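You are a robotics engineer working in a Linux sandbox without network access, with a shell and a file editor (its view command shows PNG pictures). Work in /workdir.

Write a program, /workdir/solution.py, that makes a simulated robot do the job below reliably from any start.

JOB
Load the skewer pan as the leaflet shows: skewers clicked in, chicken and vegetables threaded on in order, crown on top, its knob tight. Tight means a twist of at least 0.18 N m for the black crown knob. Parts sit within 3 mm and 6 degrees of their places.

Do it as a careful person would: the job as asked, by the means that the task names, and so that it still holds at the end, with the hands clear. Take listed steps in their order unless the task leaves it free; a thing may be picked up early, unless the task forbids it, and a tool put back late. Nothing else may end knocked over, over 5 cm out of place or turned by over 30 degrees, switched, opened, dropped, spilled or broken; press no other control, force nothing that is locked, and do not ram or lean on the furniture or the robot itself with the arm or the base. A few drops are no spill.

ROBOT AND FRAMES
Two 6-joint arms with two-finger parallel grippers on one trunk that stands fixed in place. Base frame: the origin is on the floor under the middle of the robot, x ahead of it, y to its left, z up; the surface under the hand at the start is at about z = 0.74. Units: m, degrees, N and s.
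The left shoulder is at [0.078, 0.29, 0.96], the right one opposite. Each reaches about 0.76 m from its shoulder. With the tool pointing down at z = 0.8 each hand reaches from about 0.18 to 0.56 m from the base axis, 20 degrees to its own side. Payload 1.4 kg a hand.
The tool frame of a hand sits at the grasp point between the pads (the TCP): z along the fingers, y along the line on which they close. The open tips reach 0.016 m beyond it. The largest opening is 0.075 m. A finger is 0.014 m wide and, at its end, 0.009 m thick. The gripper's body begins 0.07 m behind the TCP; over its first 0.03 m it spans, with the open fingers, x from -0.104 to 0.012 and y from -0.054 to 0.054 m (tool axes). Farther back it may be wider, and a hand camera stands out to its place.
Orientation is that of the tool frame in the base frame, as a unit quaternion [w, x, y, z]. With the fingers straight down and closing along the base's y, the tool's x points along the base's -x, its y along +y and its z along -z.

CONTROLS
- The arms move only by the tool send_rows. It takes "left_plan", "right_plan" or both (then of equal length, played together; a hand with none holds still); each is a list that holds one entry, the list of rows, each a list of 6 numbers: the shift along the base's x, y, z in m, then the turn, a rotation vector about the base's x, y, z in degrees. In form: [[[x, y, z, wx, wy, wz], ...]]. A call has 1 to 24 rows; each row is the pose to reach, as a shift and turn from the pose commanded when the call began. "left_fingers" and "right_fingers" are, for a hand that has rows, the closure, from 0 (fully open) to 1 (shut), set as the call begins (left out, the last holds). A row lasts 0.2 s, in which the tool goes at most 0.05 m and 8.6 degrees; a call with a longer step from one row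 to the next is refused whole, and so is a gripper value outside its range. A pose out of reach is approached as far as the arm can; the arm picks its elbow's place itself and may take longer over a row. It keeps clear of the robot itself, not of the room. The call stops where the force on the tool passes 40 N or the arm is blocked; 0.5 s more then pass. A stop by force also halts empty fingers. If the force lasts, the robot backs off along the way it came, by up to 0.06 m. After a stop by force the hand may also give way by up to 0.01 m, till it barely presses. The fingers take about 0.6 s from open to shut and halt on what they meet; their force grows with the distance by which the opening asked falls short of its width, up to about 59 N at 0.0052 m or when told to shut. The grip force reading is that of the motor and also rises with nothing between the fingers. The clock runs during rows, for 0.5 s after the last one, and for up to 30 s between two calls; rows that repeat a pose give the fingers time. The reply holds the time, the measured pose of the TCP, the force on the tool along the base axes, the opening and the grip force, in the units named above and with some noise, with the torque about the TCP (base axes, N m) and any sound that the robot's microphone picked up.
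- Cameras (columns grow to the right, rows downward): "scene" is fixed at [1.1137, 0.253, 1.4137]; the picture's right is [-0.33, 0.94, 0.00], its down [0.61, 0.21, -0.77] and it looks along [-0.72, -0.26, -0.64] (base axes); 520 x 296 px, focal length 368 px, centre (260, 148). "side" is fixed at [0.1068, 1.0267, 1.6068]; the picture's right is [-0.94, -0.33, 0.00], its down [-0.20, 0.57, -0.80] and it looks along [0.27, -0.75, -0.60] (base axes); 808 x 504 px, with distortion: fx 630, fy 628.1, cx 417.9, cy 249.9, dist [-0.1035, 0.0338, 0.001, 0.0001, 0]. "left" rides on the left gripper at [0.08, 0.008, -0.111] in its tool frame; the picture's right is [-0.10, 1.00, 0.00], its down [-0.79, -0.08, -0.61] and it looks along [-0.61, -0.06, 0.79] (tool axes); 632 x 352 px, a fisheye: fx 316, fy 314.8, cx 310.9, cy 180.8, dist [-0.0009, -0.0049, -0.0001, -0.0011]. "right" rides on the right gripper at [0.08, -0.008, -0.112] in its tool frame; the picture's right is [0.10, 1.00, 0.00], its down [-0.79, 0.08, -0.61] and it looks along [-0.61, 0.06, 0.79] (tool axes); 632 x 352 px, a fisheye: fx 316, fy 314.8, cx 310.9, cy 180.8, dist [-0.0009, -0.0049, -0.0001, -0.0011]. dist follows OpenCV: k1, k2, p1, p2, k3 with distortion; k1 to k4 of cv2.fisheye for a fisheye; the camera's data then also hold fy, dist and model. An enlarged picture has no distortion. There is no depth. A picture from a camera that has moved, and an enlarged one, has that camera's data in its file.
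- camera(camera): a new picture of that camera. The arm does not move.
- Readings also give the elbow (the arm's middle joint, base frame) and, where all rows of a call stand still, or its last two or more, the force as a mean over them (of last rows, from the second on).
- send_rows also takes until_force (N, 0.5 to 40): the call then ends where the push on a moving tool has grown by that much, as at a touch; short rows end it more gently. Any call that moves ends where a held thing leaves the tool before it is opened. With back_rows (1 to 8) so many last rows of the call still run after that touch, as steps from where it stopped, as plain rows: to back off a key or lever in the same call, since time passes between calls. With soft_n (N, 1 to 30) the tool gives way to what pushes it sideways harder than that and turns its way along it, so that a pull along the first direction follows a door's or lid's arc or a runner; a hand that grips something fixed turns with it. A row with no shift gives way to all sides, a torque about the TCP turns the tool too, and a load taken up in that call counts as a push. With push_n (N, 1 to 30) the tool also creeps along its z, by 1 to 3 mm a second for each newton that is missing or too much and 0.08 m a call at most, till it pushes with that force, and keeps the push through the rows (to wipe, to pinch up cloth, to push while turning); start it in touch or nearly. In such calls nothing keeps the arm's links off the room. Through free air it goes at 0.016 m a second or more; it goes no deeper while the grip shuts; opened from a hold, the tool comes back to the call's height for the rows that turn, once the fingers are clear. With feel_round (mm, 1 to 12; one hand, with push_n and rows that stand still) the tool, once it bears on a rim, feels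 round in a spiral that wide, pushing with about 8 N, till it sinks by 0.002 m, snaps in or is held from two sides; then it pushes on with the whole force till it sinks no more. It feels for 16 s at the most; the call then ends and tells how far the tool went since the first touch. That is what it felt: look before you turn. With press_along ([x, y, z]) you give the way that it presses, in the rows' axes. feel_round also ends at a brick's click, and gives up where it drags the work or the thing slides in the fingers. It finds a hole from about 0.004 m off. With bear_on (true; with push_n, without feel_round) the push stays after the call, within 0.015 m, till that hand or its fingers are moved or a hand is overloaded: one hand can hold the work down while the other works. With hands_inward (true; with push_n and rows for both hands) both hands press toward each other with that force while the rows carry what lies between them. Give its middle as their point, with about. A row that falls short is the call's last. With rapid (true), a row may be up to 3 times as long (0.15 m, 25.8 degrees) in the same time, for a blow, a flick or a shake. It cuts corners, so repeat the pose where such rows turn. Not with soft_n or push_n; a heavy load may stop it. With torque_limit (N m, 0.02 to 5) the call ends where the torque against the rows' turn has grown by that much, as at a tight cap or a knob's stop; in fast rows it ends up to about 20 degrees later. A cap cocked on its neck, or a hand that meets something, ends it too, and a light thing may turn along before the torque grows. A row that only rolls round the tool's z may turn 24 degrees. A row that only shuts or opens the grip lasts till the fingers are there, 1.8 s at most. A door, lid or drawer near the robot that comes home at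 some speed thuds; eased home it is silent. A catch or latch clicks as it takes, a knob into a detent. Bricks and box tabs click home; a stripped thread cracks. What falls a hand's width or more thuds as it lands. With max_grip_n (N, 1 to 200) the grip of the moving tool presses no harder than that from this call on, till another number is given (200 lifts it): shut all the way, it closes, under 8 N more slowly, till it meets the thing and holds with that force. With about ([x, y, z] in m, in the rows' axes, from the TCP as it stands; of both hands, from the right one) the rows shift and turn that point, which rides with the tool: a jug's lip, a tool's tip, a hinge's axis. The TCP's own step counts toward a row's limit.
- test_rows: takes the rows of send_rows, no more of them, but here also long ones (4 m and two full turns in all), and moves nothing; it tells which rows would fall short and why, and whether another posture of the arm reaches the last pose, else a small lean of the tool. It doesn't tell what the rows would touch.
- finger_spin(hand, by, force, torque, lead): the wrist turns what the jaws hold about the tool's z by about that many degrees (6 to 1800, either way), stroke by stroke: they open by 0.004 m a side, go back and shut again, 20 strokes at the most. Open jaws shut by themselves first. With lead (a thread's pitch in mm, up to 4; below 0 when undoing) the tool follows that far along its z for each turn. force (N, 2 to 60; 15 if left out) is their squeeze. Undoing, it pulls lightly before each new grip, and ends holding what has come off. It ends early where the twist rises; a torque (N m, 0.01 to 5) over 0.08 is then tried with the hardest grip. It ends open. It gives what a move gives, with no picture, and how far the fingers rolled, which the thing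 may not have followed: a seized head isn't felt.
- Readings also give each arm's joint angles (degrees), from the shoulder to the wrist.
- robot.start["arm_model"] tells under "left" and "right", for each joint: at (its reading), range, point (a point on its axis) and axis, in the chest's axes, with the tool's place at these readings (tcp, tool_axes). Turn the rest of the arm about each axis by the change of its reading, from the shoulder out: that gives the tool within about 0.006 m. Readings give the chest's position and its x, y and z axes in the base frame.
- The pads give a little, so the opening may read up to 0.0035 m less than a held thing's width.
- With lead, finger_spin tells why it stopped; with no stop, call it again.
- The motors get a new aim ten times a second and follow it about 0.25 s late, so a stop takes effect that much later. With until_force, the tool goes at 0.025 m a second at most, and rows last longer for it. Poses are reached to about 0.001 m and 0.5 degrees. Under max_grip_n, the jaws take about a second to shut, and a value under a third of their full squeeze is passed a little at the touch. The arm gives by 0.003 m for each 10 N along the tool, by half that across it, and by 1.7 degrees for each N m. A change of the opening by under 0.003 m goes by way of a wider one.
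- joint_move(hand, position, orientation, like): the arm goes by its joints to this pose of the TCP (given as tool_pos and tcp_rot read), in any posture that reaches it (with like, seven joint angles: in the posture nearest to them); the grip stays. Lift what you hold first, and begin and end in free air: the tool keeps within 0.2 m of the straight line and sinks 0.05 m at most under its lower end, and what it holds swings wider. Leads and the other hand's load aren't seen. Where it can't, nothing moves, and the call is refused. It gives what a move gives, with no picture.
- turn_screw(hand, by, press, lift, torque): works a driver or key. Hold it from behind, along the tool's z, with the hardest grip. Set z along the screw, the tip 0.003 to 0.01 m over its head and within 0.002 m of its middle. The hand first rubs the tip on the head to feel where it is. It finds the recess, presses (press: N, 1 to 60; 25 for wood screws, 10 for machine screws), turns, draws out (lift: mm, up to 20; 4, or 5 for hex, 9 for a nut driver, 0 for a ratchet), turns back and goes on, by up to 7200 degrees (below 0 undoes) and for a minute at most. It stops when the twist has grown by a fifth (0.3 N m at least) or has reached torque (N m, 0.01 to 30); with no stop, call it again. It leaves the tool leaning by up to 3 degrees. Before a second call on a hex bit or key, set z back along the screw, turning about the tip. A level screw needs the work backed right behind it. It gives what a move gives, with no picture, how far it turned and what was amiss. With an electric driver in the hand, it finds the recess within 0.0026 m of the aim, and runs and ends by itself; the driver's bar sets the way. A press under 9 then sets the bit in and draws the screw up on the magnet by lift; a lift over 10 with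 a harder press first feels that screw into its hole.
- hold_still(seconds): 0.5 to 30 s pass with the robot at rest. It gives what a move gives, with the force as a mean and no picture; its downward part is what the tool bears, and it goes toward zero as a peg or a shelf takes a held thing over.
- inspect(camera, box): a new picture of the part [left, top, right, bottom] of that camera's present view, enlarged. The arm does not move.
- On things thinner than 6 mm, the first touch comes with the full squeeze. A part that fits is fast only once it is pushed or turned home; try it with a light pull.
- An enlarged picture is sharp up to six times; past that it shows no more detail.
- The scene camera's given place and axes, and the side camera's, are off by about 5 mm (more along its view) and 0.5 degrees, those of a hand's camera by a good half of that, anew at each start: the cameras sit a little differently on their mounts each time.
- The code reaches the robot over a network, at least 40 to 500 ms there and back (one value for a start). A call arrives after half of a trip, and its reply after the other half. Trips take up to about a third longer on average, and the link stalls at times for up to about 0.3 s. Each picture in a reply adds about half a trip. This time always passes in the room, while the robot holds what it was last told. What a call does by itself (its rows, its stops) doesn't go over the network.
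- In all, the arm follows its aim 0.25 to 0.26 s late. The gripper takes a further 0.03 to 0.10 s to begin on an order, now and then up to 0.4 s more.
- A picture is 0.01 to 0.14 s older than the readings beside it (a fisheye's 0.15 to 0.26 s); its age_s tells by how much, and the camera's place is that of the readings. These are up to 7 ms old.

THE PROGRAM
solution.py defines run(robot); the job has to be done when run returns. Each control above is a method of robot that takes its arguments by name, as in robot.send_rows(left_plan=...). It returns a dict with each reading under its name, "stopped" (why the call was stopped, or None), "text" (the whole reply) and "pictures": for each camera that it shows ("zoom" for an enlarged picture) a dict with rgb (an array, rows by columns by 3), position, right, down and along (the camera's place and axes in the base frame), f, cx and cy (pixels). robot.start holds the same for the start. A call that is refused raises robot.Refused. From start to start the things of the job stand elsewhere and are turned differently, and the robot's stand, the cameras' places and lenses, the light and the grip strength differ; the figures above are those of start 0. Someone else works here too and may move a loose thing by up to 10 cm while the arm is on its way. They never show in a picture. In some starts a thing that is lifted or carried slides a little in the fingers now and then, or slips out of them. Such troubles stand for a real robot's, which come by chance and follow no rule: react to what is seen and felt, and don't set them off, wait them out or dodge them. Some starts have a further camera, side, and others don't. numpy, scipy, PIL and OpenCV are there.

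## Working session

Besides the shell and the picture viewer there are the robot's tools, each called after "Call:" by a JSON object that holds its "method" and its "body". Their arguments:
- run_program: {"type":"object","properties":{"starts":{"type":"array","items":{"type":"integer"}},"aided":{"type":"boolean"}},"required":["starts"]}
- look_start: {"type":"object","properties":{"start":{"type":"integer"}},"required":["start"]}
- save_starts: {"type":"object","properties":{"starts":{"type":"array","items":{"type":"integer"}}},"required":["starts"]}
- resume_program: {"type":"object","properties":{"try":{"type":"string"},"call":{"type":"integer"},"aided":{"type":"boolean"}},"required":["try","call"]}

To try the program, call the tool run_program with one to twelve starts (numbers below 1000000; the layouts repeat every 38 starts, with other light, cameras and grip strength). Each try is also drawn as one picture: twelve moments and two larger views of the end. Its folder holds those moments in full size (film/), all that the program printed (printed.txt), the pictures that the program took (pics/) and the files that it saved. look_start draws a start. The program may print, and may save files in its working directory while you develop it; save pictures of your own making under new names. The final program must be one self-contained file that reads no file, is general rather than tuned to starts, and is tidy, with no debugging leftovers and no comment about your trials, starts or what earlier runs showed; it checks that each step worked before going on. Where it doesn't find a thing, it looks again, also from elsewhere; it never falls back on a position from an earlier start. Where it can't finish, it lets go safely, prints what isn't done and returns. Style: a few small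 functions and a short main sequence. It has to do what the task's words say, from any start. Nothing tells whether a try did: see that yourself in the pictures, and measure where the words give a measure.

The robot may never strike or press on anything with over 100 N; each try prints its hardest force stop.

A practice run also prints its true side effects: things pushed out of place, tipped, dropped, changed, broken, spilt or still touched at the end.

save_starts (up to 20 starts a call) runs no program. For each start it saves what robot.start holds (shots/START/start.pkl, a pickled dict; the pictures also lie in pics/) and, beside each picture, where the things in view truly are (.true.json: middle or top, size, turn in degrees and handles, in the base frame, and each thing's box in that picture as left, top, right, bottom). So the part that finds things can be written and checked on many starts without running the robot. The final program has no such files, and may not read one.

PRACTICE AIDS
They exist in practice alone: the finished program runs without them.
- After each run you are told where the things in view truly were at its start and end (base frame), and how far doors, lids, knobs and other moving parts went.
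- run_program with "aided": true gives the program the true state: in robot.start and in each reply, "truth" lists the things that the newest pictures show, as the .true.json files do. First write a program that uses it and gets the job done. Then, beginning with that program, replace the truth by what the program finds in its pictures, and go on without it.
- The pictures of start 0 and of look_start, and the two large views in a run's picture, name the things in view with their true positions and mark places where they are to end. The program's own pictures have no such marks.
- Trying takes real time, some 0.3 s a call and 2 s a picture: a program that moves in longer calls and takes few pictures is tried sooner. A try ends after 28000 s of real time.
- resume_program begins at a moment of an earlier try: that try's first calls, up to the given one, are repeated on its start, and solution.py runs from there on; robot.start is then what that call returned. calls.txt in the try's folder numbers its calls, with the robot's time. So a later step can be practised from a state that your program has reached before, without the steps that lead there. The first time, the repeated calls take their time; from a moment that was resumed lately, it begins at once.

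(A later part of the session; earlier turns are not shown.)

```bash
cd /workdir && cat src/d_shapes.py src/e_find.py src/f_search.py
```

```text
# ---------------------------------------------------------------- shapes of the parts

ORIGIN = np.zeros(3)
RIM, SOCKET_TOP, SHOULDER, STUD_TOP = 0.020, 0.0295, 0.135, 0.163
SOCKETS = 0.062 * towards(np.array([-30.0, 90.0, 210.0]))
SPIGOT, COLLAR, SKEWER, CONE = 0.019, 0.003, 0.128, 0.012
BLOCK_TOP, PIECE, HUB, KNOB = 0.029, 0.022, 0.018, 0.022
BOARD = np.array([0.115, 0.15, 0.01])
BLOCK_HOLES = np.array([[0, -0.045, 0], [0, 0, 0], [0, 0.045, 0]])
# Radius of the cut face, largest radius, and height of the rounding between them.
FOOD = {"squash": (0.0181, 0.024, 0.007), "courgette": (0.0205, 0.022, 0.0013),
        "chicken": (0.0165, 0.019, 0.005), "carrot": (0.0155, 0.017, 0.0013)}


def shifted(edges, by):
    return edges + [by, ORIGIN]


def in_sight(edges, eye, columns):
    """The edge samples that none of the upright cylinders (centre of the top, radius, height) covers."""
    for top, radius, height in columns:
        rays = eye - edges[:, 0]
        share = np.sum((top - edges[:, 0]) * rays * FLAT, 1) / length(rays * FLAT) ** 2
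        low, high = ((top[2] - depth - edges[:, 0, 2]) / np.maximum(rays[:, 2], 1e-6) for depth in (height, 0))
        nearest = edges[:, 0] + np.clip(share, np.maximum(low, 0), high)[:, None] * rays
        edges = edges[(high < 1e-6) | (length((nearest - top) * FLAT) > radius)]
    return edges


def shaft_shape(eye, low=COLLAR):
    return np.vstack([flanks(eye, ORIGIN, [(0.003, low + 0.008), (0.003, SKEWER - CONE)], int((0.125 - low) / 0.007)),
                      flanks(eye, ORIGIN, [(0.003, SKEWER - CONE), (0.0005, SKEWER)], 4)])


def skewer_shape(eye):
    """A skewer, from the underside of its collar."""
    collar = in_sight(ring(UP * COLLAR, 0.011, 30), eye, [(UP * SKEWER, 0.0035, SKEWER)])
    return np.vstack([collar, shaft_shape(eye)])


def pan_outline(eye):
    """The pan's rim and its handle, which lies along x."""
    corners = np.array([[0.104, 0.013, 0.022], [0.164, 0.013, 0.022], [0.164, -0.013, 0.022], [0.104, -0.013, 0.022]])
    return np.vstack([ring(UP * RIM, 0.1, 60, 15, 345)] + [line(*corners[k:k + 2], 8 - 4 * (k % 2)) for k in range(3)])


def pan_shape(eye, stacks):
    """The pan with its handle along x; stacks tells for each socket how many pieces it holds, -1 if no skewer."""
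    parts = [ring(UP * RIM, 0.1, 60, 15, 345), ring(UP * SHOULDER, 0.006, 10), ring(UP * STUD_TOP, 0.002, 6),
             flanks(eye, ORIGIN, [(0.006, 0.03), (0.006, SHOULDER)], 12),
             flanks(eye, ORIGIN, [(0.003, SHOULDER + 0.005), (0.003, STUD_TOP - 0.003)], 5)]
    columns = [(UP * SHOULDER, 0.005, SHOULDER)]
    for socket, count in zip(SOCKETS + UP * SOCKET_TOP, stacks):
        if count < 0:
            parts += [ring(socket, 0.01, 24), ring(socket, 0.0045, 8)]
        elif count == 0:
            parts.append(shifted(skewer_shape(eye - socket), socket))
        else:
            parts.append(shifted(shaft_shape(eye - socket, COLLAR + PIECE * count), socket))
            columns.append((socket + UP * (COLLAR + PIECE * count), 0.025, PIECE * count))
    return in_sight(np.vstack(parts), eye, columns)


def rectangle(corner, count):
    corners = np.array([[1, 1, 1], [-1, 1, 1], [-1, -1, 1], [1, -1, 1]]) * corner
    return np.vstack([line(corners[k - 1], corners[k], int(count * corner[1 - k % 2])) for k in range(4)])


def block_shape(eye):
    return rectangle([0.025, 0.065, BLOCK_TOP], 320)


def board_shape(eye):
    return rectangle(BOARD, 140)


def crown_shape(eye):
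    """The crown with its eyelets where the pan has its sockets."""
    parts = [ring(UP * HUB, 0.0125, 24), ring(UP * HUB, 0.0036, 8)]
    for eyelet in SOCKETS:
        out, level = unit(eyelet), UP * 0.004
        parts += [ring(eyelet + level, 0.009, 12, bearing(out) - 130, bearing(out) + 130), ring(eyelet + level, 0.004, 8)]
        parts += [line(0.016 * out + side, 0.052 * out + side, 6) for side in level + [[1], [-1]] * np.cross(UP, out) * 0.006]
    return in_sight(np.vstack(parts), eye, [(UP * HUB, 0.0125, HUB)])


def knob_shape(eye):
    """The knob with one of its six lobes along x."""
    angles = np.arange(-2.5, 360, 7.5)
    outline = towards(angles) * (0.0158 + 0.0011 * np.cos(np.radians(6 * angles)))[:, None]
    top = np.vstack([line(first, last, 1) for first, last in zip(outline, outline[1:])])
    under = top[np.abs((angles[1:] - bearing(eye) + 180) % 360 - 180) < 70]
    neck = in_sight(ring(ORIGIN, 0.008, 8, bearing(eye) - 80, bearing(eye) + 80), eye, [(UP * KNOB, 0.017, 0.01)])
    return np.vstack([shifted(top, UP * KNOB), shifted(under, UP * (KNOB - 0.01)), neck])


def face_shape(eye, kind):
    """The exact edges of a piece of food: its hole, and its cut face if that is round."""
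    bore = ring(UP * (PIECE - 0.0018), 0.0037, 12, bearing(eye) + 70, bearing(eye) + 290)
    return np.vstack([ring(UP * PIECE, 0.0055, 16), bore] + [ring(UP * PIECE, FOOD[kind][0], 30)] * (kind != "chicken"))


def food_shape(eye, kind):
    face, belly, rounding = FOOD[kind]
    profile = np.array([[face, PIECE], [belly, PIECE - rounding], [belly, rounding], [face, 0]])
    out, sight = towards(np.arange(0, 360, 12.0)), unit(eye - UP * PIECE / 2)
    normals = unit(out * sight[2] - np.outer(out @ sight, UP))
    radius, height = profile[np.argmax(np.c_[length(normals * FLAT), normals[:, 2]] @ profile.T, 1)].T
    outline = np.stack([out * radius[:, None] + np.outer(height, UP), unit(np.cross(normals, sight))], 1)
    return np.vstack([outline, flanks(eye, ORIGIN, profile[1:3], 3), ring(UP * PIECE, 0.0042, 8),
                      ring(UP * PIECE, face, 12, bearing(eye) - 90, bearing(eye) + 90)])


class Part:
    """A loose part: its kind, the middle of its underside and its axes."""

    def __init__(self, kind, pos, rot=np.eye(3)):
        self.kind, self.pos, self.rot, self.support = kind, pos, rot, 0.0

    def shape(self, eye):
        if self.kind in FOOD:
            return food_shape(eye, self.kind)
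        return {"skewer": skewer_shape, "block": block_shape, "board": board_shape, "crown": crown_shape,
                "knob": knob_shape}[self.kind](eye)

    def size(self):
        """Radius and height of what the fingers take hold of."""
        if self.kind in FOOD:
            return FOOD[self.kind][1], PIECE
        return {"skewer": (0.003, SKEWER), "crown": (0.0125, HUB), "knob": (0.016, KNOB)}[self.kind]

    def tilt(self):
        return np.degrees(np.arccos(min(self.rot[2, 2], 1)))

    def columns(self):
        """Upright cylinders (centre of the top, radius) that enclose it."""
        if self.kind == "board":
            return []
        if self.kind == "block":
            return [(self.pos + self.rot @ hole + UP * BLOCK_TOP, 0.033) for hole in BLOCK_HOLES]
        radius, height = self.size()
        columns = [(self.pos + self.rot[:, 2] * height, max(radius, 0.006))]
        return columns + [(self.pos + UP * 0.004, 0.071)] * (self.kind == "crown")


# ---------------------------------------------------------------- measuring

def sight_pan(arm, view, stacks, doubt=0.0005):
    """Correct the arm's calibration and the pan's place by a view; tells whether the pan was seen where expected."""
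    q = arm.links() - arm.state[:6] - arm.skew

    def place(x):
        pos, axes = arm.camera(x[:18], q + x[18:])
        rot = view.axes @ axes.T
        return view.pos + rot @ (np.r_[x[15:17], TABLE] - pos), rot @ spin(x[17])

    cov = np.diag(np.square([0] * 15 + [doubt, doubt, 400 * doubt] + [0.1] * 6))
    cov[:18, :18] += arm.cov
    x, cov, support = fit(view, lambda eye: pan_shape(eye, stacks), place, np.r_[arm.state, np.zeros(6)], cov)
    trace("pan", view, lambda eye: pan_shape(eye, stacks), *place(x), support)
    if support > 0.33:
        arm.state, arm.skew, arm.cov = x[:18], x[18:], cov[:18, :18]
        view.pos, view.axes = arm.camera(arm.state, q + x[18:])
    return support > 0.33


def locate(view, shape, pos, rot, spread, detail=0.00025):
    """Position, axes and support of a shape near a guess; spread gives the doubt in m and in degrees."""
    def place(x):
        return pos + x[:3], turn(np.radians(x[3:])) @ rot

    x, _, support = fit(view, shape, place, np.zeros(6), np.diag(np.square(spread)), detail)
    return (*place(x), support)


def measure(view, part, shift, tilt):
    """Bring a part's pose up to date, given how far it may be off in m and in degrees; tells whether it was seen."""
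    spread = [shift, shift, min(shift, 0.005), tilt, tilt, 0.01]
    if part.kind in FOOD:
        tilts = [np.eye(3)] + [turn(0.4 * towards(angle)) for angle in range(0, 360, 60) if tilt > 10]
        fits = [locate(view, part.shape, part.pos, rot @ part.rot, spread, 0.0008) for rot in tilts]
        pos, rot, support = max(fits, key=lambda found: found[2] - 0.05 * (found is not fits[0]))
        trace(part.kind, view, part.shape, pos, rot, support)
        close = locate(view, lambda eye: face_shape(eye, part.kind), pos, rot, [0.0012] * 3 + [3, 3, 0.01])
        trace("face", view, lambda eye: face_shape(eye, part.kind), *close)
        pos, rot, support = *(close[:2] if close[2] > 0.4 else (pos, rot)), (support + close[2]) / 2
    else:
        spread[5] = 0.01 if part.kind == "skewer" else 3 + tilt
        pos, rot, support = locate(view, part.shape, part.pos, part.rot, spread)
        trace(part.kind, view, part.shape, pos, rot, support)
    if support > 0.35:
        part.pos, part.rot, part.support = pos, rot, support
    return support > 0.35


def measure_held(arm, view):
    """Measure how the part sits in the fingers, and leave it out of the view."""
    (pos, rot), held = arm.pose(), arm.held
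    part = Part(held.kind, pos + rot @ held.pos, rot @ held.rot)
    if not (measure(view, part, 0.0015, 2) or measure(view, part, 0.005, 12)):
        raise Trouble("the %s is not seen in the fingers" % held.kind)
    held.pos, held.rot = (part.pos - pos) @ rot, rot.T @ part.rot
    hide_held(arm, view)


def hide_held(arm, view):
    (pos, rot), held = arm.pose(), arm.held
    radius, height = held.size()
    bodies = [(0.011, 0, COLLAR), (radius, -SPIGOT, SKEWER)] if held.kind == "skewer" else [(radius, 0, height)]
    for radius, low, high in bodies:
        corners = np.vstack([ring(UP * z, radius + 0.001, 12)[:, 0] for z in (low, high)])
        view.hide((corners @ held.rot.T + held.pos) @ rot.T + pos)


def viewpoint(arm, point, rot, height, above=14):
    """The pose at that height from which the camera sees the point that many degrees above its picture's middle."""
    lens, sight = rot @ arm.mount[0], rot @ turn([0, np.radians(above - 37.6), 0]) @ UP
    return at_height(point - lens + sight * (height + lens[2] - point[2]) / min(sight[2], -0.3), height), rot


# ---------------------------------------------------------------- searching

CELL = 0.002
# Height of the outline to search for, the turn after which it repeats, and the radius of a close look.
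HARDWARE = {"board": (BOARD[2], 180, None), "block": (BLOCK_TOP, 180, 0.08), "crown": (0.004, 120, 0.08),
            "knob": (KNOB, 60, 0.03)}
# Mean and spread of the log ratios red to green and green to blue, on the cut face and at the skin.
TINTS = {"courgette": ([0.03, 0.29, -0.04, 0.34], [0.04, 0.07, 0.05, 0.08]),
         "squash": ([0.1, 0.5, 0.21, 1.0], [0.05, 0.08, 0.06, 0.25]),
         "chicken": ([0.3, 0.11, 0.22, 0.07], [0.08, 0.045, 0.1, 0.08]),
         "carrot": ([0.56, 0.55, 0.28, 0.15], [0.11, 0.16, 0.15, 0.15])}


def blurred(image, width):
    return cv2.blur(image.astype(np.float32), (int(width / CELL) | 1,) * 2)


class Chart:
    """A view redrawn as a map of a level plane, as far as the camera looks down steeply on it."""

    def __init__(self, view, height, reach=0.36):
        steps = np.arange(-reach, reach, CELL)
        self.points = at_height(view.pos, TABLE + height) + np.stack(np.meshgrid(steps, steps, 0), -1)[:, :, 0]
        pixels = view.pixels(self.points)
        self.clear = sample(view.clear, pixels) * (length((self.points - view.pos) * FLAT) < reach)
        self.rgb, self.height = sample(view.rgb, pixels).astype(np.float32), height
        self.grey = np.median(self.rgb[self.clear > 0.5], 0) + 1
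        even = (self.rgb / self.grey).astype(np.float32)
        self.light = even.max(-1)
        self.colour = np.ptp(even, axis=-1) / (self.light + 0.3) * self.clear
        soft = cv2.GaussianBlur(np.sqrt(self.rgb * 128), (0, 0), 0.8)
        self.slopes = [cv2.Sobel(soft, -1, dx, 1 - dx) * 0.25 for dx in (1, 0)]
        self.rough = length(np.dstack(self.slopes))

    def peaks(self, score, least, count):
        """The cells of the highest local maxima."""
        rows, columns = np.nonzero((score >= cv2.dilate(score, np.ones((15, 15)))) & (score > least))
        return sorted(zip(rows, columns), key=lambda cell: -score[cell])[:count]

    def matches(self, shape, period, weight, least):
        """The likeliest poses of a shape that repeats after period degrees, where the weight allows it."""
        edges, (gx, gy), size, maps = shape(UP + 0.001), self.slopes, len(self.clear), []
        edges = edges[np.abs(edges[:, 0, 2] - self.height) < 0.005]
        for nx, ny, _ in towards(np.arange(90.0, 270, 15)).astype(np.float32):
            across = np.maximum(length(gx * nx + gy * ny) - 1.5 * length(gy * nx - gx * ny), 0)
            maps.append(np.pad(cv2.dilate(across / (across + 8) * self.clear, np.ones((2, 2))), 100))
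        best, angles = 0 * self.clear, 0 * self.clear
        for angle in np.arange(0, period, 0.25 / length(edges[:, 0] * FLAT).max()):
            spots, ways = (edges @ spin(angle).T).transpose(1, 2, 0)
            cells = zip(np.rint(bearing(ways) / 15).astype(int) % 12, *np.rint(spots[:2] / CELL).astype(int) + 100)
            score = sum(maps[way][y:y + size, x:x + size] for way, x, y in cells) / len(edges) * np.clip(weight, 0, 1)
            best, angles = np.maximum(best, score), np.where(score > best, angle, angles)
        trace_peaks(self, shape, best)
        return [(at_height(self.points[cell], TABLE), spin(angles[cell])) for cell in self.peaks(best, least, 2)]

    def holes(self):
        """Where there are even, coloured discs with a dark middle."""
        def around(image, radius):
            return [np.roll(image, tuple(shift), (0, 1))
                    for shift in np.rint(towards(np.arange(0, 360, 30.0))[:, :2] * radius / CELL).astype(int)]

        rim = np.sort(around(cv2.blur(self.light * self.clear, (2, 2)), 0.01), 0)[1]
        depth = (rim - cv2.GaussianBlur(self.light, (0, 0), 0.7)) / (rim + 0.3) * self.clear
        colour = np.mean(around(self.colour, 0.01) + around(self.colour, 0.016), 0)
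        return [self.points[cell] for cell in self.peaks(depth * np.minimum(colour / 0.07, 1), 0.24, 14)]


def kind_of(view, top, grey):
    """Which food has its hole at this point, by its colours; None if it is like none."""
    colours = [sample(view.rgb, view.pixels(ring(top - UP * depth, radius, 24)[:, 0]))
               for radius, depth in ((0.0105, 0), (0.02, 0.004))]
    tint = np.median(-np.diff(np.log((np.array(colours) + 1.0) / grey ** 0.8)), 1).ravel()
    odds = {kind: length((tint - mean) / spread) for kind, (mean, spread) in TINTS.items()}
    trace_tint(tint, odds)
    return min(odds, key=odds.get) if min(odds.values()) < 4.5 else None


def spot_pan(job, view):
    """The pan's position and axes, if it is anywhere in the view."""
    chart = Chart(view, RIM)
    guesses = chart.matches(pan_outline, 360, 1.5 * blurred((chart.light < 0.8) * chart.clear, 0.12), 0.22)
    fits = [locate(view, lambda eye: pan_shape(eye, job.stacks), pos, spin(angle) @ rot, [0.004] * 3 + [2, 2, 3])
            for pos, rot in guesses for angle in (0, -6, 6, -12, 12)]
    pos, rot, support = max(fits, key=lambda found: found[2], default=(None, None, 0))
    if fits: trace("spot", view, lambda eye: pan_shape(eye, job.stacks), pos, rot, support)
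    return (pos, rot) if support > 0.4 else None


def spot_food(job, arm, view):
    chart = Chart(view, PIECE + 0.005)
    arm.grey = chart.grey
    for top in chart.holes():
        if all(length((part.pos - top) * FLAT) > 0.03 for part in job.loose(*FOOD)):
            close = arm.look(top, 0.04)
            part = Part(kind_of(close, top, arm.grey), top - UP * PIECE)
            if part.kind and measure(close, part, 0.003, 15) and part.support > 0.55 and part.tilt() < 40:
                job.parts.append(part)


def likeness(job, chart, kind):
    """For each cell, whether the colours and the things already known allow it to be the middle of such a part."""
    if kind == "board":
        return 1.5 * blurred((chart.light > 1.15) * chart.clear, 0.1)
    weight = 8 * blurred(chart.colour, 0.04) - 0.4 if kind == "block" else 1.6 - 10 * blurred(chart.colour, 0.03)
    if kind == "knob":
        weight = np.min([weight, 2.2 - 1.5 * blurred(chart.light, 0.02), 1.8 - blurred(chart.rough, 0.014) / 6], 0)
    return weight * (room_at(chart.points, job.columns(*job.loose(kind))) > 0.008)


def spot_hardware(job, arm, view, kind):
    """Look for a part of which there is one, and keep the most convincing sighting."""
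    (height, period, radius), best = HARDWARE[kind], max([0.42] + [part.support for part in job.loose(kind)])
    chart = Chart(view, height)
    for pos, rot in chart.matches(Part(kind, ORIGIN).shape, period, likeness(job, chart, kind), 0.35) if best < 0.6 else []:
        part, close = Part(kind, pos, rot), arm.look(pos + UP * height, radius) if radius else view
        measure(close, part, 0.003, 1)
        part.support *= sample(close.clear, close.pixels(part.shape(UP + 0.001)[:, 0] @ part.rot.T + part.pos)).mean()
        if part.support > best:
            job.parts, best = [other for other in job.parts if other.kind != kind] + [part], part.support


def spot_skewers(job, arm, view):
    for block in job.loose("block"):
        for hole in block.pos + BLOCK_HOLES @ block.rot.T + UP * BLOCK_TOP:
            part = Part("skewer", hole)
            unknown = all(length((other.pos - hole) * FLAT) > 0.025 for other in job.loose("skewer"))
            if unknown and sample(view.clear, view.pixels(hole[None])) > 0.5 and measure(
                    arm.look(hole + UP * 0.05, 0.08), part, 0.002, 1) and part.support > 0.5:
                job.parts.append(part)
```

```bash
cd /workdir && cat src/g_plan.py src/h_move.py
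```

```text
# ---------------------------------------------------------------- planning

BEAM = (0.155, 0.79, 0.87)
EASY_REACH = 0.46
LEANS = (10, 15, 20, 5, 25, 0, 30, 35, -10, 40, 45, -20, 50)


class Job:
    """The arms and what is known of the table."""

    def __init__(self, robot):
        self.right, self.left = Arm(robot, "right"), Arm(robot, "left")
        self.parts, self.stacks, self.mounted, self.surveys = [], [-1, -1, -1], [], 0
        self.places = []

    def pan(self):
        return np.r_[self.right.state[15:17], TABLE], spin(self.right.state[17])

    def socket(self, index):
        pos, rot = self.pan()
        return pos + rot @ SOCKETS[index] + UP * SOCKET_TOP

    def loose(self, *kinds):
        return [part for part in self.parts if part.kind in kinds]

    def on_table(self, points):
        """Which of the points lie between places where parts have been seen."""
        return Delaunay(self.places).find_simplex(points[..., :2]) >= 0

    def off_board(self, points):
        """How far the points are outside the board's edge."""
        for board in self.loose("board"):
            beyond = np.abs((points - board.pos) @ board.rot)[..., :2] - BOARD[:2]
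            return length(np.maximum(beyond, 0)) + np.minimum(beyond.max(-1), 0)
        return np.ones(points.shape[:-1])

    def columns(self, without=None):
        """Rows of x, y, top and radius: upright cylinders that enclose everything but the one part or stack."""
        pos, rot = self.pan()
        columns = [(pos + UP * RIM, 0.1)] + [(pos + rot @ [reach, 0, RIM], 0.019) for reach in (0.11, 0.13, 0.15)]
        columns += [(pos + UP * STUD_TOP, 0.006)] * (without != "post")
        columns += [(arm.base + UP * 1.05, 0.06) for arm in (self.left, self.right)]
        for index, count in enumerate(self.stacks):
            columns.append((self.socket(index) + UP * SKEWER * (count >= 0), 0.006))
            if count > 0 and index != without:
                columns.append((self.socket(index) + UP * (COLLAR + PIECE * count), 0.025))
        columns += [column for part in self.parts if part is not without for column in part.columns()]
        return np.array([[*top, radius] for top, radius in columns])


@lru_cache
def hand_points(gap):
    """Points on the fingers, the body, the motor and the camera, in the tool frame."""
    points = []
    for z in np.linspace(-0.06, 0.016, 9):
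        width = np.interp(z, [-0.052, -0.04, -0.02, 0, 0.016], [0.1, 0.07, 0.04, 0.02, 0.007])
        for y in gap / 2, gap / 2 + np.interp(z, [-0.06, 0, 0.016], [0.026, 0.011, 0.007]):
            points += [(x, side * y, z) for x in np.linspace(-width, 0.007, int(width / 0.009) + 2) for side in (-1, 1)]
    body = np.mgrid[-0.104:0.01:15j, -0.042:0.042:11j, -0.087:-0.067:2j].reshape(3, -1).T
    motor = [ring(np.array([-0.044, 0, z]), 0.032, 12)[:, 0] for z in (-0.11, -0.14, -0.17)]
    stalk = line([-0.01, 0, -0.114], [0.08, 0, -0.114], 11)[:, 0]
    camera = np.mgrid[0.074:0.104:4j, -0.022:0.022:6j, -0.138:-0.106:2j].reshape(3, -1).T
    return np.vstack([points, body, *motor, stalk, camera])


def clearance(pos, rot, gap, columns):
    """How far the hand stays from the cylinders, from the robot's beam and, but for the fingertips, from the table."""
    local = hand_points(gap)
    x, y, z = (local @ rot.T + pos).T
    near = columns[length(columns[:, :2] - pos[:2]) < 0.19 + columns[:, 3]].T[..., None]
    gaps = [np.maximum(np.hypot(x - near[0], y - near[1]) - near[3], z - near[2]).ravel(),
            np.max([x - BEAM[0], BEAM[1] - z, z - BEAM[2]], 0), z[local[:, 2] < -0.03] - TABLE - 0.008]
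    return np.concatenate(gaps).min()


def grasp_point(part, rot):
    """Where the TCP takes hold of a part; of a skewer so far down that the camera still sees its foot."""
    depth = np.interp(lean_of(rot), [20, 30, 40], [0.053, 0.06, 0.075])
    height = {"skewer": SKEWER - depth, "crown": 0.016, "knob": 0.017}.get(part.kind, 0.0135)
    return part.pos + part.rot[:, 2] * height - 0.008 * rot[:, 2]


def opening_for(part):
    return min(2 * part.size()[0] + 0.024, OPENING)


def approach(arm, part, rot):
    """The poses on the way to a part: to look at it, above it, and at it."""
    grasp, top = grasp_point(part, rot), part.pos[2] + part.size()[1]
    return [viewpoint(arm, part.pos + UP * 0.02, rot, top + 0.06, 18), (at_height(grasp, top + 0.03), rot), (grasp, rot)]


def taking(job, arm, part):
    """A leg is a function that gives for an attitude the poses to reach and the room that they leave."""
    def leg(rot):
        poses = approach(arm, part, rot)
        return poses, min(clearance(*pose, opening_for(part), columns) for pose in poses[::2])

    columns = job.columns(without=part)
    return leg


def putting(job, part, seat, top, without=None):
    """The leg that brings a part down on a seat, with the TCP coming from the height top."""
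    def leg(rot):
        pos = grasp_point(Part(part.kind, seat), rot)
        return [(at_height(pos, top), rot), (pos, rot)], clearance(pos, rot, opening_for(part) - 0.008, columns)

    columns = job.columns(without)
    return leg


def best_heading(arm, point, lean, leg):
    """Of the attitudes with this lean in which a leg is within reach, the roomiest; and its rating."""
    rated = []
    for swerve in range(-105, 106, 15):
        rot = attitude(bearing(point - arm.base) + swerve, lean)
        poses, room = leg(rot)
        rated.append((min(room, 0.015) - 0.00003 * abs(swerve), swerve, rot, poses))
    for rating, _, rot, poses in sorted(rated, reverse=True):
        postures = list(takewhile(lambda q: q is not None, (arm.solve(*pose, arm.middle) for pose in poses if rating > 0)))
        if len(postures) == len(poses):
            return rot, rating * np.interp(min(q[2] for q in postures), [34, 48], [0.3, 1])
    return None, 0.0


def plan(arm, *stages, leans=LEANS):
    """For each stage, a point and a leg, an attitude; all lean alike, so that a part stays level. None if in vain."""
    best, attitudes = 0.001, None
    for lean in leans:
        found = []
        for point, leg in stages:
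            if best < 0.011 and all(rating > best for _, rating in found):
                found.append(best_heading(arm, point, lean, leg))
        if found and min(rating for _, rating in found) > best:
            best, attitudes = min(rating for _, rating in found) + 0.002, [rot for rot, _ in found]
    return attitudes


def room_at(points, columns):
    """How far each point is from the nearest cylinder, seen from above."""
    return (length(points[..., None, :2] - columns[:, :2]) - columns[:, 3]).min(-1, initial=1.0)


def free_spots(job, part, goal, avoid=np.zeros((0, 4))):
    """Some places near a goal where the part can be laid flat."""
    grid = np.mgrid[BEAM[0] + 0.05:0.7:0.01, -0.5:0.5:0.01, TABLE:1].reshape(3, -1).T
    radius = 0.07 if part.kind == "crown" else 0.025
    room = room_at(grid, np.vstack([job.columns(part), avoid])) - radius
    usable, spots = (room > 0.02) & (np.abs(job.off_board(grid)) > radius + 0.012) & job.on_table(grid), []
    for spot in grid[usable][np.argsort((length(grid - goal) - 2 * np.minimum(room, 0.05))[usable])]:
        if len(spots) < 8 and all(length(spot - other) > 0.04 for other in spots):
            spots.append(spot + UP * BOARD[2] * (job.off_board(spot) < 0))
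    return spots


def pan_track(job, shift):
    """Cylinders that cover the ground which the pan and its handle sweep."""
    return np.vstack([job.columns()[:4] + [*shift[:2] * share, 0, 0] for share in np.linspace(0.2, 1, 5)])


def pan_shift(job):
    """The best way to draw the pan towards the right arm, and the small parts that lie in that way."""
    pos, small = job.pan()[0], job.loose("knob", *FOOD)
    fixed = np.array([[*top, radius] for part in job.loose("block", "crown") for top, radius in part.columns()]).reshape(-1, 4)
    options = [(length((pos - job.right.base) * FLAT) - EASY_REACH - 0.02, 0, ORIGIN, [])]
    for angle in bearing(job.right.base - pos) + np.arange(-75, 76, 7.5):
        for shift in np.outer(np.arange(0.02, 0.22, 0.01), towards(angle)):
            track = pan_track(job, shift)
            room = np.minimum(room_at(track, fixed), job.off_board(track[:, :3])) - track[:, 3]
            if room.min() < 0.008 or not job.on_table(pos + shift + 0.05 * unit(shift)):
                break
            blockers = [part for part in small if room_at(part.pos, track) < part.size()[0] + 0.012]
            left = max(length((pos + shift - job.right.base) * FLAT) - EASY_REACH, 0)
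            options.append((left + 0.012 * len(blockers) + 0.05 * length(shift), len(options), shift, blockers))
    return min(options)[2:]


# ---------------------------------------------------------------- handling

HANDOVER = np.array([0.33, 0.02, TABLE])
SQUEEZE = {"skewer": 200, "crown": 40, "knob": 30}


def raised(arm, pos, rot, height):
    """Joint angles high above a pose, clear of the robot and leaning more if the reach requires it."""
    out = (pos - arm.base) * FLAT
    pos = at_height(arm.base + unit(out) * max(length(out), 0.25), max(height, pos[2]))
    for more in range(0, 70, 4):
        lean = turn(np.cross(unit(out), UP) * np.radians(more))
        q = arm.solve(pos - unit(out) * 0.0004 * more, lean @ rot, arm.middle, margin=0.0)
        if q is not None:
            return q
    raise Trouble("the %s arm does not reach over %s" % (arm.side, np.round(pos, 2)))


def travel(arm, pos, rot):
    """Go to a pose over the top of everything on the table."""
    height = 1.0 if arm.held and arm.held.kind == "skewer" else 0.97
    end = arm.solve(pos, rot, arm.middle, margin=0.0)
    if end is None:
        raise Trouble("the %s arm does not reach %s" % (arm.side, np.round(pos, 2)))
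    arm.swing(raised(arm, *arm.pose(), height), raised(arm, pos, rot, height), end)


def park(arm):
    outward = np.sign(arm.base[1]) * (50 if arm.side == "left" else 20)
    pos = arm.base + 0.28 * towards(outward) + UP
    if length(arm.pose()[0] - pos) > 0.03:
        travel(arm, pos, attitude(outward, 0))


def behind_beam(arm, point):
    eye = arm.camera(arm.state, arm.links() - arm.state[:6])[0]
    return any(np.interp(z, [point[2], eye[2]], [point[0] - 0.012, eye[0]]) < BEAM[0] for z in BEAM[1:])


def take(job, arm, part, rot):
    """Look at a part, grasp it, lift it and make sure that it has come along."""
    def update(radius, shift, tilt):
        if not behind_beam(arm, part.pos + UP * PIECE) and not measure(arm.look(part.pos + UP * 0.018, radius), part, shift, tilt):
            raise Trouble("the %s is not where it was" % part.kind)

    park(job.left if arm is job.right else job.right)
    arm.opening = opening_for(part)
    travel(arm, *approach(arm, part, rot)[0])
    update(0.07 if part.kind == "crown" else 0.055, 0.007, 15 if part.kind in FOOD else 1)
    arm.go(*approach(arm, part, rot)[1])
    for _ in range(3):
        arm.go(grasp_point(part, rot), rot, step=0.025)
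        update(0.07 if part.kind == "crown" else 0.045, 0.003, 2)
        trace_arm(arm, "grasp", grasp_point(part, rot), rot)
        if length(arm.pose()[0] - grasp_point(part, rot)) < 0.004:
            break
    arm.grip(0, max_grip_n=SQUEEZE.get(part.kind, 20))
    if not grips(arm, part):
        arm.grip(opening_for(part))
        raise Trouble("the fingers have missed the %s" % part.kind)
    pos, axes = arm.pose()
    middle = (grasp_point(part, axes) - pos) @ axes
    arm.held = Part(part.kind, (part.pos - pos) @ axes - middle * [0, 1, 0], axes.T @ part.rot)
    arm.lean = lean_of(rot)
    job.parts.remove(part)
    arm.go(pos + UP * 0.035, rot, step=0.012)
    trace_arm(arm, "lifted")


def grips(arm, part):
    """Whether the opening is that of fingers which hold the part."""
    return max(2 * part.size()[0] - 0.009, 0.002) < arm.gap < 2 * part.size()[0] + 0.006


def holding(arm, pos, rot):
    """The pose of the tool that gives the held part this position with the tool turned so."""
    return pos - rot @ arm.held.pos, rot


def upright(job, arm, rot):
    """The nearest attitude in which the held part stands upright, the crown with its eyelets over the skewers."""
    rot = turn(np.cross(rot @ arm.held.rot[:, 2], UP)) @ rot
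    twist = bearing(job.pan()[1][:, 0]) - bearing(rot @ arm.held.rot[:, 0])
    return spin((twist + 60) % 120 - 60) @ rot if arm.held.kind == "crown" else rot


def offset(arm, seat):
    pos, rot = arm.pose()
    return pos + rot @ arm.held.pos - seat


def check(job, arm, close=True):
    """See the held part and the pan in one picture."""
    view = arm.look(offset(arm, -UP * 0.005), 0.07 if arm.held.kind == "crown" else 0.05) if close else arm.look()
    measure_held(arm, view)
    if not sight_pan(arm, view, job.stacks, 0.0003 if close else 0.002) and not close:
        raise Trouble("the pan is not where it was")


def slip_on(job, seat, rot, entry, depth, tolerance):
    """Line the held part up over seat() and lower it; it meets its counterpart at entry, and is in after depth.

    Returns the attitude of the tool.
    """
    arm = job.right
    travel(arm, *holding(arm, seat() + UP * (entry + 0.03), rot))
    check(job, arm, close=False)
    for _ in range(5):
        for count, height in enumerate([0.014] + [0.007] * 4):
            rot = upright(job, arm, rot)
            arm.go(*holding(arm, seat() + UP * (entry + height), rot), step=0.012)
            check(job, arm)
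            trace_hold(arm, seat() + UP * entry)
            if count and length(offset(arm, seat()) * FLAT) < tolerance:
                break
        arm.go(*holding(arm, seat() + UP * (entry - depth), rot), step=0.004, free=False)
        check(job, arm)
        trace_hold(arm, seat() + UP * entry)
        if offset(arm, seat())[2] < entry - depth / 2 and length(offset(arm, seat()) * FLAT) < 0.0035:
            return rot
        arm.go(*holding(arm, offset(arm, -UP * (depth + 0.012)), rot), step=0.012)
    raise Trouble("the %s does not go on" % arm.held.kind)


def press(arm, seat, rot, force):
    arm.follow(arm.straight(*holding(arm, seat, rot))[-1:] * 2, push=force, free=False)


def let_go(arm):
    """Ease off and open the fingers where they are."""
    arm.follow([arm.links()], free=False)
    arm.grip(min(arm.gap + 0.016, OPENING))
    arm.held = None


def rise(arm, height):
    """Go straight up, as far towards that height as the arm reaches."""
    pos, rot = arm.pose()
    for z in np.arange(height, pos[2], -0.01):
        if arm.solve(at_height(pos, z), rot, margin=0.0) is not None:
            return arm.go(at_height(pos, z), rot, step=0.025)


def set_down(job, arm, spot, rot):
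    """Put the held part down on a spot."""
    held = arm.held
    sag = held.size()[0] * length((rot @ held.rot[:, 2]) * FLAT)
    travel(arm, *holding(arm, spot + UP * 0.05, rot))
    arm.go(*holding(arm, spot + UP * sag, rot), step=0.015, free=False)
    part = Part(held.kind, at_height(offset(arm, ORIGIN), spot[2]), spin(bearing(arm.pose()[1] @ held.rot[:, 0])))
    let_go(arm)
    job.parts.append(part)
    rise(arm, TABLE + 0.08)


def put_aside(job, arm):
    """Lay the held part on a free spot."""
    for spot in free_spots(job, arm.held, HANDOVER):
        rot, _ = best_heading(arm, spot, arm.lean, putting(job, arm.held, spot, TABLE + 0.08))
        if rot is not None:
            return set_down(job, arm, spot, rot)
    raise Trouble("there is no room to put the %s down" % arm.held.kind)


def shift_part(job, part, spots):
    """Carry a part to one of these spots with whichever hand can; tells whether one could."""
    for spot in spots:
        for arm in sorted([job.left, job.right], key=lambda arm: length(arm.base - part.pos)):
            attitudes = plan(arm, (part.pos, taking(job, arm, part)), (spot, putting(job, part, spot, TABLE + 0.08, part)))
            if attitudes:
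                trace_plan("pass " + arm.side + str(spot), attitudes)
                take(job, arm, part, attitudes[0])
                set_down(job, arm, spot, attitudes[1])
                return True
    return False
```

```bash
cd /workdir && cat src/i_survey.py src/j_steps.py src/dbg.py; cat mk.sh; cat dev.py
```

```text
# ---------------------------------------------------------------- surveying

# Places of the left hand (x, y), its heading and its lean; the right hand's are mirrored.
OVERLOOKS = [(0.48, 0.28, -110, -25), (0.42, 0.08, -110, -20), (0.32, 0.2, -100, -25), (0.36, 0.42, -90, -25),
             (0.48, 0.12, 90, -25)]


def overlooks(job, arm):
    """Take the camera over its half of the table, from other places in each survey, and yield the views."""
    side = np.sign(arm.base[1])
    for x, y, heading, lean in OVERLOOKS:
        pos = np.array([x, side * y, 1.05]) + 0.05 * min(job.surveys - 1, 1) * towards(110.0 * job.surveys)
        arm.swing(raised(arm, *arm.pose(), 1.0), raised(arm, pos, attitude(side * heading, lean), 1.05))
        yield overview(arm)


def overview(arm):
    view = arm.look()
    if arm.held:
        hide_held(arm, view)
    return view


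def calibrate(job, arm, locked):
    """Learn from several views of the pan where the hand and its camera truly are."""
    arm.cov[:15, :15] += 0.2 * arm.first_cov[:15, :15]
    middle, seen = np.r_[arm.state[15:17], TABLE + 0.03], []
    for swerve, lean, height in (0, 10, 1.02), (-45, 0, 1.0), (-15, 30, 1.02), (45, 0, 1.0), (15, 20, 1.08), (0, 15, 1.0):
        poses = (viewpoint(arm, middle, attitude(bearing(middle - arm.base) + swerve, lean + more), height)
                 for more in range(0, 50, 5))
        postures = (arm.solve(pos, rot, arm.middle) for pos, rot in poses if length((pos - arm.base) * FLAT) > 0.2)
        q = next((q for q in postures if q is not None), None)
        if q is not None:
            arm.swing(q)
            view = overview(arm)
            if not locked and (found := spot_pan(job, view)):
                arm.expect_pan(*found, 0.04)
                locked = True
            seen.append(locked and sight_pan(arm, view, job.stacks))
    if sum(seen) < 2 or not seen[-1]:
        raise Trouble("the %s hand has lost sight of the pan" % arm.side)


def find_pan(job):
    job.surveys += 1
    park(job.left)
    found = next(filter(None, (spot_pan(job, view) for view in overlooks(job, job.right))), None)
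    if found is None:
        raise Trouble("the pan is not found")
    job.right.expect_pan(*found, 0.04)
    calibrate(job, job.right, locked=False)


def scan(job, arm):
    for view in overlooks(job, arm):
        for index, count in enumerate(job.stacks):
            if count > 0:
                view.hide(np.vstack([ring(job.socket(index) + UP * z, 0.028, 12)[:, 0] for z in (0, 0.005 + PIECE * count)]))
        spot_food(job, arm, view)
        for kind in HARDWARE:
            if kind not in job.mounted:
                spot_hardware(job, arm, view, kind)
        spot_skewers(job, arm, view)


def survey(job):
    """Find the pan and, unless the right hand holds something, all the loose parts anew."""
    find_pan(job)
    if job.right.held:
        return
    job.parts = job.loose("board")
    scan(job, job.right)
    if sum(job.stacks) < 12:
        park(job.right)
        job.left.expect_pan(*job.pan(), 0.002)
        travel(job.left, job.left.base + [0.25, -0.15, 1.04], attitude(-35, 10))
        calibrate(job, job.left, locked=True)
        scan(job, job.left)
    job.places += [job.pan()[0][:2]] + [part.pos[:2] for part in job.parts]
    trace_parts(job)


# ---------------------------------------------------------------- the steps of the leaflet

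LAYERS = [("courgette", "squash", "chicken"), ("chicken", "carrot", "courgette"),
          ("carrot", "courgette", "squash"), ("squash", "chicken", "carrot")]


def draw_pan(job):
    """Draw the pan by its post towards the right arm, if it stands far off and there is room."""
    arm, (shift, blockers) = job.right, pan_shift(job)
    if arm.held or job.mounted or length(shift) == 0:
        return
    for part in blockers:
        if not shift_part(job, part, free_spots(job, part, part.pos, pan_track(job, shift))):
            return
    post, columns = job.pan()[0] + UP * 0.11, job.columns("post")

    def leg(rot):
        poses = [(pos + step, rot) for pos in (post, post + UP * 0.08) for step in (ORIGIN, shift)]
        return poses, clearance(post, rot, 0.036, columns)

    rot = (plan(arm, (post, leg)) or [None])[0]
    if rot is None:
        raise Trouble("the pan is out of reach")
    trace_plan("drag" + str(shift * 1000), [rot])
    park(job.left)
    arm.opening = 0.036
    travel(arm, post + UP * 0.08, rot)
    if not sight_pan(arm, arm.look(), job.stacks, 0.002):
        raise Trouble("the pan is not where it was")
    post = job.pan()[0] + UP * 0.11
    arm.go(post, rot, step=0.025)
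    arm.grip(0, max_grip_n=40)
    for _ in range(2):
        arm.go(post + shift + (post + shift - arm.pose()[0]) * (_ > 0), rot, step=0.012, free=False)
        trace_arm(arm, "drag", post + shift, rot)
    let_go(arm)
    arm.expect_pan(arm.pose()[0], job.pan()[1], 0.01)
    rise(arm, TABLE + 0.2)
    calibrate(job, arm, locked=False)


def route(job, part, seat, leg):
    """The attitude in which the right hand can take the part and then bring it to the seat, or None."""
    arm, first = job.right, taking(job, job.right, part)

    def both(rot):
        twist = job.right.state[17] - bearing(part.rot[:, 0])
        swerve = bearing(-rot[:, 0]) + twist - bearing(seat - arm.base)
        (poses, room), (more, space) = first(rot), leg(spin(twist - 120 * round(swerve / 120)) @ rot)
        return poses + more, min(room, space)

    stages = [(part.pos, both)] if part.kind == "crown" else [(part.pos, first), (seat, leg)]
    return (plan(arm, *stages, leans=LEANS[:-2]) or [None])[0] if part.tilt() < 9 else None


def fetch(job, kind, seat, top, without=None):
    """Get a part of this kind into the right hand; returns the attitude in which to bring it to the seat."""
    arm = job.right
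    for _ in range(5):
        leg = putting(job, Part(kind, seat), seat, top, without)
        if arm.held:
            rot, _ = best_heading(arm, seat, arm.lean, lambda rot: leg(upright(job, arm, rot)))
            if rot is not None:
                trace_plan("deliver", [upright(job, arm, rot)])
                return upright(job, arm, rot)
            if kind == "skewer":
                raise Trouble("the skewer cannot be brought to its socket")
            put_aside(job, arm)
        parts = sorted(job.loose(kind), key=lambda part: length(part.pos - arm.base))
        part, rot = next(((part, rot) for part in parts if (rot := route(job, part, seat, leg)) is not None), (None, None))
        if part:
            trace_plan(kind, [rot])
            take(job, arm, part, rot)
        elif kind == "skewer" or not any(shift_part(job, part, handovers(job, part, seat, leg)) for part in parts):
            break
    raise Trouble("no %s is found within reach" % kind)


def handovers(job, part, seat, leg):
    """The free spots from which the right hand could bring the part to the seat."""
    others = copy(job)
    others.parts = [other for other in job.parts if other is not part]
    return (spot for spot in free_spots(job, part, HANDOVER) if route(others, Part(part.kind, spot), seat, leg) is not None)


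def click_in(job, index):
    arm, seat = job.right, lambda: job.socket(index)
    rot = fetch(job, "skewer", seat(), TABLE + 0.175)
    arm.heard = ""
    rot = slip_on(job, seat, rot, SPIGOT, 0.012, 0.0013)
    for force in 3, 6, 10, 14:
        if "snap" not in arm.heard:
            press(arm, seat(), rot, force)
    if "snap" not in arm.heard:
        raise Trouble("the skewer does not click in")
    job.stacks[index] = 0
    let_go(arm)
    rise(arm, TABLE + 0.185)


def thread(job, index):
    arm, seat = job.right, lambda: job.socket(index) + UP * (COLLAR + PIECE * job.stacks[index])
    kind, entry = LAYERS[job.stacks[index]][index], SKEWER - COLLAR - PIECE * job.stacks[index]
    rot = fetch(job, kind, seat() + UP * (entry - 0.04), TABLE + 0.195, index)
    rot = slip_on(job, seat, rot, entry, 0.024, 0.002)
    columns, height = job.columns(index), entry - 0.024
    while height > 0.006 and clearance(*holding(arm, seat() + UP * (height - 0.003), rot), 0.066, columns) > 0.003:
        height -= 0.003
    trace_arm(arm, "drop %.3f" % height)
    arm.go(*holding(arm, seat() + UP * height, rot), step=0.012, free=False)
    let_go(arm)
    piece = Part(kind, seat())
    view = arm.look(seat() + UP * 0.015, 0.045)
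    seen = measure(view, piece, 0.003, 2)
    trace_arm(arm, "seated %s %s %s" % (seen, (piece.pos - seat()) * 1000, kind_of(view, seat() + UP * PIECE, arm.grey)))
    job.stacks[index] += 1
    rise(arm, TABLE + 0.185)


def put_crown(job):
    arm, seat = job.right, lambda: job.pan()[0] + UP * SHOULDER
    rot = fetch(job, "crown", seat(), TABLE + 0.205)
    rot = slip_on(job, seat, rot, STUD_TOP - SHOULDER, 0.016, 0.0012)
    press(arm, seat(), rot, 2)
    check(job, arm)
    trace_hold(arm, seat())
    job.mounted.append("crown")
    let_go(arm)
    rise(arm, TABLE + 0.2)

# ---- dev only
import pickle,os
np.set_printoptions(suppress=True,linewidth=220,precision=1,floatmode='fixed')
_N=[0]
def overlay(view,shape,pos,rot,im=None,col=(0,255,0)):
    sc=2 if view.fisheye is not None else 1
    if im is None:
        im=cv2.resize(view.rgb[:,:,::-1],None,fx=sc,fy=sc,interpolation=cv2.INTER_CUBIC)
        m=cv2.resize(view.clear,None,fx=sc,fy=sc,interpolation=cv2.INTER_NEAREST)<.5;im[m]=(im[m]*[1,.75,.75]).astype(np.uint8)
    px=view.pixels(shape((view.pos-pos)@rot)[:,0]@rot.T+pos)
    for u,v in np.clip((px+.5)*sc-.5,-99,1999): cv2.circle(im,(int(u*16),int(v*16)),18,col,-1,cv2.LINE_AA,4)
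    return im
def trace(tag,view,shape,pos,rot,support):
    _N[0]+=1;im=overlay(view,shape,pos,rot);cv2.putText(im,'%d %s %.2f'%(_N[0],tag,support),(5,25),0,.8,(0,255,255),2)
    cv2.imwrite(OUT+'t%03d_%s.jpg'%(_N[0],tag),im,[cv2.IMWRITE_JPEG_QUALITY,85])
    print('  [%d]'%_N[0],tag,'%.2f'%support,pos*1000,np.degrees(turn_of(rot)))
OUT=''
def show(A,tag='',p=None,R=None):
    r=A.reply;h=A.side;a,b=A.pose()
    print(tag,'t',r['clock'],*(['err',(a-p)*1000] if p is not None else ['p',a*1000]),*([np.degrees(turn_of(b@R.T))] if R is not None else []),'F',r[h+'_wrist_force'],'gap',A.gap,sounds(r))
def sounds(r): return [l for l in r['text'].split('\n') if l.strip() and not l.startswith(('left_','right_','clock','chest','truth','taken','stops so far','left joints','right joints')) and 'cx and cy' not in l and 'picture' not in l and 'pics/' not in l]
def things(r,name): return [t for t in r.get('truth',[]) if name in t['name']]
def pan_truth(r):
    pan=things(r,'pan')[0];y=np.radians(pan['yaw']);return np.array([*(np.array(pan['centre'][:2])-0.0335*np.array([np.cos(y),np.sin(y)])),0.74]),pan['yaw']
LOG=[]
class Spy:
    n=0
    def __init__(s,robot): s.r=robot;s.start=robot.start;s.Refused=robot.Refused;s.last=robot.start;Spy.me=s
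    def __getattr__(s,k):
        f=getattr(s.r,k)
        def g(**kw):
            r=f(**kw);Spy.n+=1
            if r.get('truth'): s.last=r;TRUE.update({(t['name'],round(t['centre'][0],2),round(t['centre'][1],2)):t for t in r['truth']})
            if sounds(r): print('   SOUND',Spy.n,sounds(r))
            return r
        return g
_look=Arm.look
def _look2(s,*a,**k):
    v=_look(s,*a,**k);v.n=Spy.n;LOG.append(dict(n=Spy.n,zoom=bool(a),side=s.side,pos=v.pos,axes=v.axes,tool=s.pose(),gap=s.gap,q=s.links(),state=s.state.copy(),cov=s.cov.copy(),truth=Spy.me.last.get('truth')))
    pickle.dump(LOG,open(OUT+'views.pkl','wb'));return v
Arm.look=_look2
def trace_arm(A,tag,p=None,R=None): show(A,'  '+tag,p,R)
def trace_hold(A,seat):
    p,r=A.pose();print('  hold t',A.reply['clock'],'off',offset(A,seat)*1000,'tilt',(r@A.held.rot[:,2])[:2]*57.3,'in hand',A.held.pos*1000,'F',A.reply[A.side+'_wrist_force'],'gap',A.gap)
def true_parts(robot):
    """Parts from the start's truth (aided experiments)."""
    T=robot.start['truth'];out=[]
    for t in T:
        c=np.array(t['centre']);k=t['name'].split()[0]
        if k in FOOD: out.append(Part(k,c-UP*.011))
        if 'crown' in t['name']: out.append(Part('crown',at_height(c-.0155*towards(t['yaw']+90),TABLE),spin(t['yaw'])))
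    sk=[np.array(t['centre']) for t in T if 'steel' in t['name']]
    a,b=sorted(sk,key=lambda p:-p[1])[:2];out.append(Part('block',at_height(b,TABLE),spin(bearing(a-b)-90)))
    out+=[Part('skewer',at_height(p,TABLE+BLOCK_TOP)) for p in (a,b,2*b-a)]
    return out
def calib(job,A,robot):
    robot.camera(camera='scene');c,yaw=pan_truth(robot.last)
    A.state[15:]=[*c[:2],yaw];A.cov[15:,15:]=np.diag([.01,.01,3])**2
    rad=bearing(c-A.base)
    for h,l,z in ((0,10,1.0),(-45,0,.97),(-15,30,1.0),(45,0,.97),(15,20,1.08)):
        for more in range(0,40,5):
            p,r=viewpoint(A,c+UP*.03,attitude(rad+h,l+more),z);q=A.solve(p,r,A.middle)
            if q is not None and length((p-A.base)*FLAT)>.17: A.swing(q);ok=sight_pan(A,A.look(),job.stacks);break
    print(ok,A.state[:6],A.state[6:12]*1000,np.degrees(A.state[12:15]),(A.state[15:17]-c[:2])*1000,A.state[17]-yaw)
def lh(r): return (round(np.degrees(np.arcsin(-r[2,0]))),round(bearing(-r[:,0]))) if r is not None else None
def trace_plan(tag,rots): print('plan',tag,[lh(r) for r in rots])
def trace_peaks(ch,shape,best): print('  peaks',getattr(getattr(shape,'__self__',0),'kind','pan'),[(np.round(ch.points[c][:2],2).tolist(),round(float(best[c]),2)) for c in ch.peaks(best,.15,3)])
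def trace_tint(t,odds): print('  tint',t*100,{k[:3]:round(float(v),1) for k,v in odds.items()})
def trace_parts(job):
    T=list(TRUE.values());out=[]
    for p in job.parts:
        d=[length((np.array(t['centre'])-p.pos)*FLAT) for t in T if p.kind in t['name']]
        out.append('%s %.2f t%d %s'%(p.kind[:4],p.support,p.tilt(),'%d'%(min(d)*1000) if d else np.round(p.pos[:2]*1000)))
    print('PARTS',len(out),out)
    pickle.dump(dict(parts=[(p.kind,p.pos,p.rot,p.support) for p in job.parts],states=(job.left.state,job.right.state)),open(OUT+'survey%d.pkl'%job.surveys,'wb'))
TRUE={}
_print=print
def print(*a):
    with open(OUT+'log.txt','a') as f: _print(*a,file=f)
#!/bin/bash
cd /workdir; cat src/[a-z]_*.py src/dbg.py ${1:-exp.py} > solution.py; python -c "import ast;ast.parse(open('solution.py').read())"
import pickle,json,glob,sys,os,types
for f in sorted(glob.glob('/workdir/src/[a-z]_*.py'))+['/workdir/src/dbg.py']: exec(compile(open(f).read(),f,'exec'))
from mont import mont
OUT='/workdir/pics/'
np.set_printoptions(suppress=True,linewidth=200,precision=2,floatmode='fixed')
def truth(i):
    T={}
    for f in glob.glob(f'/workdir/shots/{i}/pics/*.true.json'):
        for t in json.load(open(f))['things']: T[(t['name'],tuple(t['centre']))]=t
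    return list(T.values())
def start(i): return pickle.load(open(f'/workdir/shots/{i}/start.pkl','rb'))
def load(f):
    f=f.replace('.png','').replace('.json','')
    d=json.load(open(f+'.json'));d={k:np.array(v) if isinstance(v,list) else v for k,v in d.items()}
    d['rgb']=cv2.imread(f+'.png')[:,:,::-1].copy();return d
_M=pickle.load(open('/workdir/runs/012_start30/cal.pkl','rb'))[4:6]
def mkarm(side,i=0):
    st=start(i);st['arm_model'],st['chest position']=_M
    return Arm(types.SimpleNamespace(start=st),side)
def views(run):
    """Logged views of a run as View objects (needs the calls' pictures in order)."""
    log=pickle.load(open(f'/workdir/runs/{run}/views.pkl','rb'))
    files=[f for f in sorted(glob.glob(f'/workdir/runs/{run}/pics/*.png'),key=lambda f:int(os.path.basename(f).split('_')[0])) if not os.path.basename(f).startswith('000') and 'scene' not in f and 'side' not in f]
    files=files[-len(log):] if len(files)>len(log) else files
    out=[]
    for l,f in zip(log,files):
        v=View(load(f),l['pos'],l['axes']);v.log=l;v.file=f;pos,rot=l['tool']
        body = np.array([[x, y, z] for x in (-0.06, 0.014) for y in (-0.055, 0.055) for z in (-0.064, -0.1)])
        for corners in finger(1, l['gap']), finger(-1, l['gap']), body: v.hide(corners @ rot.T + pos)
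        out.append(v)
    return out
def ortho(v,c,half,n=400):
    g=np.mgrid[half:-half:n*1j,half:-half:n*1j].transpose(1,2,0)
    return sample(v.rgb,v.pixels(c+np.concatenate([g,0*g[...,:1]],-1)))
def mkjob(i):
    st=start(i);st['arm_model'],st['chest position']=_M;T=truth(i)
    sk=sorted([t for t in T if 'steel' in t['name']],key=lambda t:-t['centre'][1])
    st['truth']=[t for t in T if 'steel' not in t['name']]+sk
    robot=types.SimpleNamespace(start=st);job=Job(robot);job.parts=true_parts(robot)
    c,yaw=pan_truth({'truth':[t for t in T if t['name']=='skewer pan']})
    for A in job.left,job.right: A.state[15:]=[*c[:2],yaw]
    return job
print=_print
def runjob(run,n=1):
    d=pickle.load(open(f'/workdir/runs/{run}/survey{n}.pkl','rb'));i=int(run.split('start')[1])%38
    st=start(i);st['arm_model'],st['chest position']=_M;job=Job(types.SimpleNamespace(start=st))
    job.parts=[Part(*p[:3]) for p in d['parts']];job.left.state,job.right.state=d['states']
    job.places=[job.pan()[0][:2]]+[p.pos[:2] for p in job.parts];return job
def drawjob(job,extra=[]):
    im=np.full((400,640,3),90,np.uint8);px=lambda p:(int(320-p[1]*500),int(440-p[0]*500))
    for b in job.loose('board'): [cv2.circle(im,px(p),1,(255,255,255),-1) for p in board_shape(0)[:,0]@b.rot.T+b.pos]
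    for c in job.columns(): cv2.circle(im,px(c),int(c[3]*500),(0,255,255),1)
    for c in extra: cv2.circle(im,px(c),int(c[3]*500) if len(c)>3 else 4,(255,0,255),1)
    return im
```

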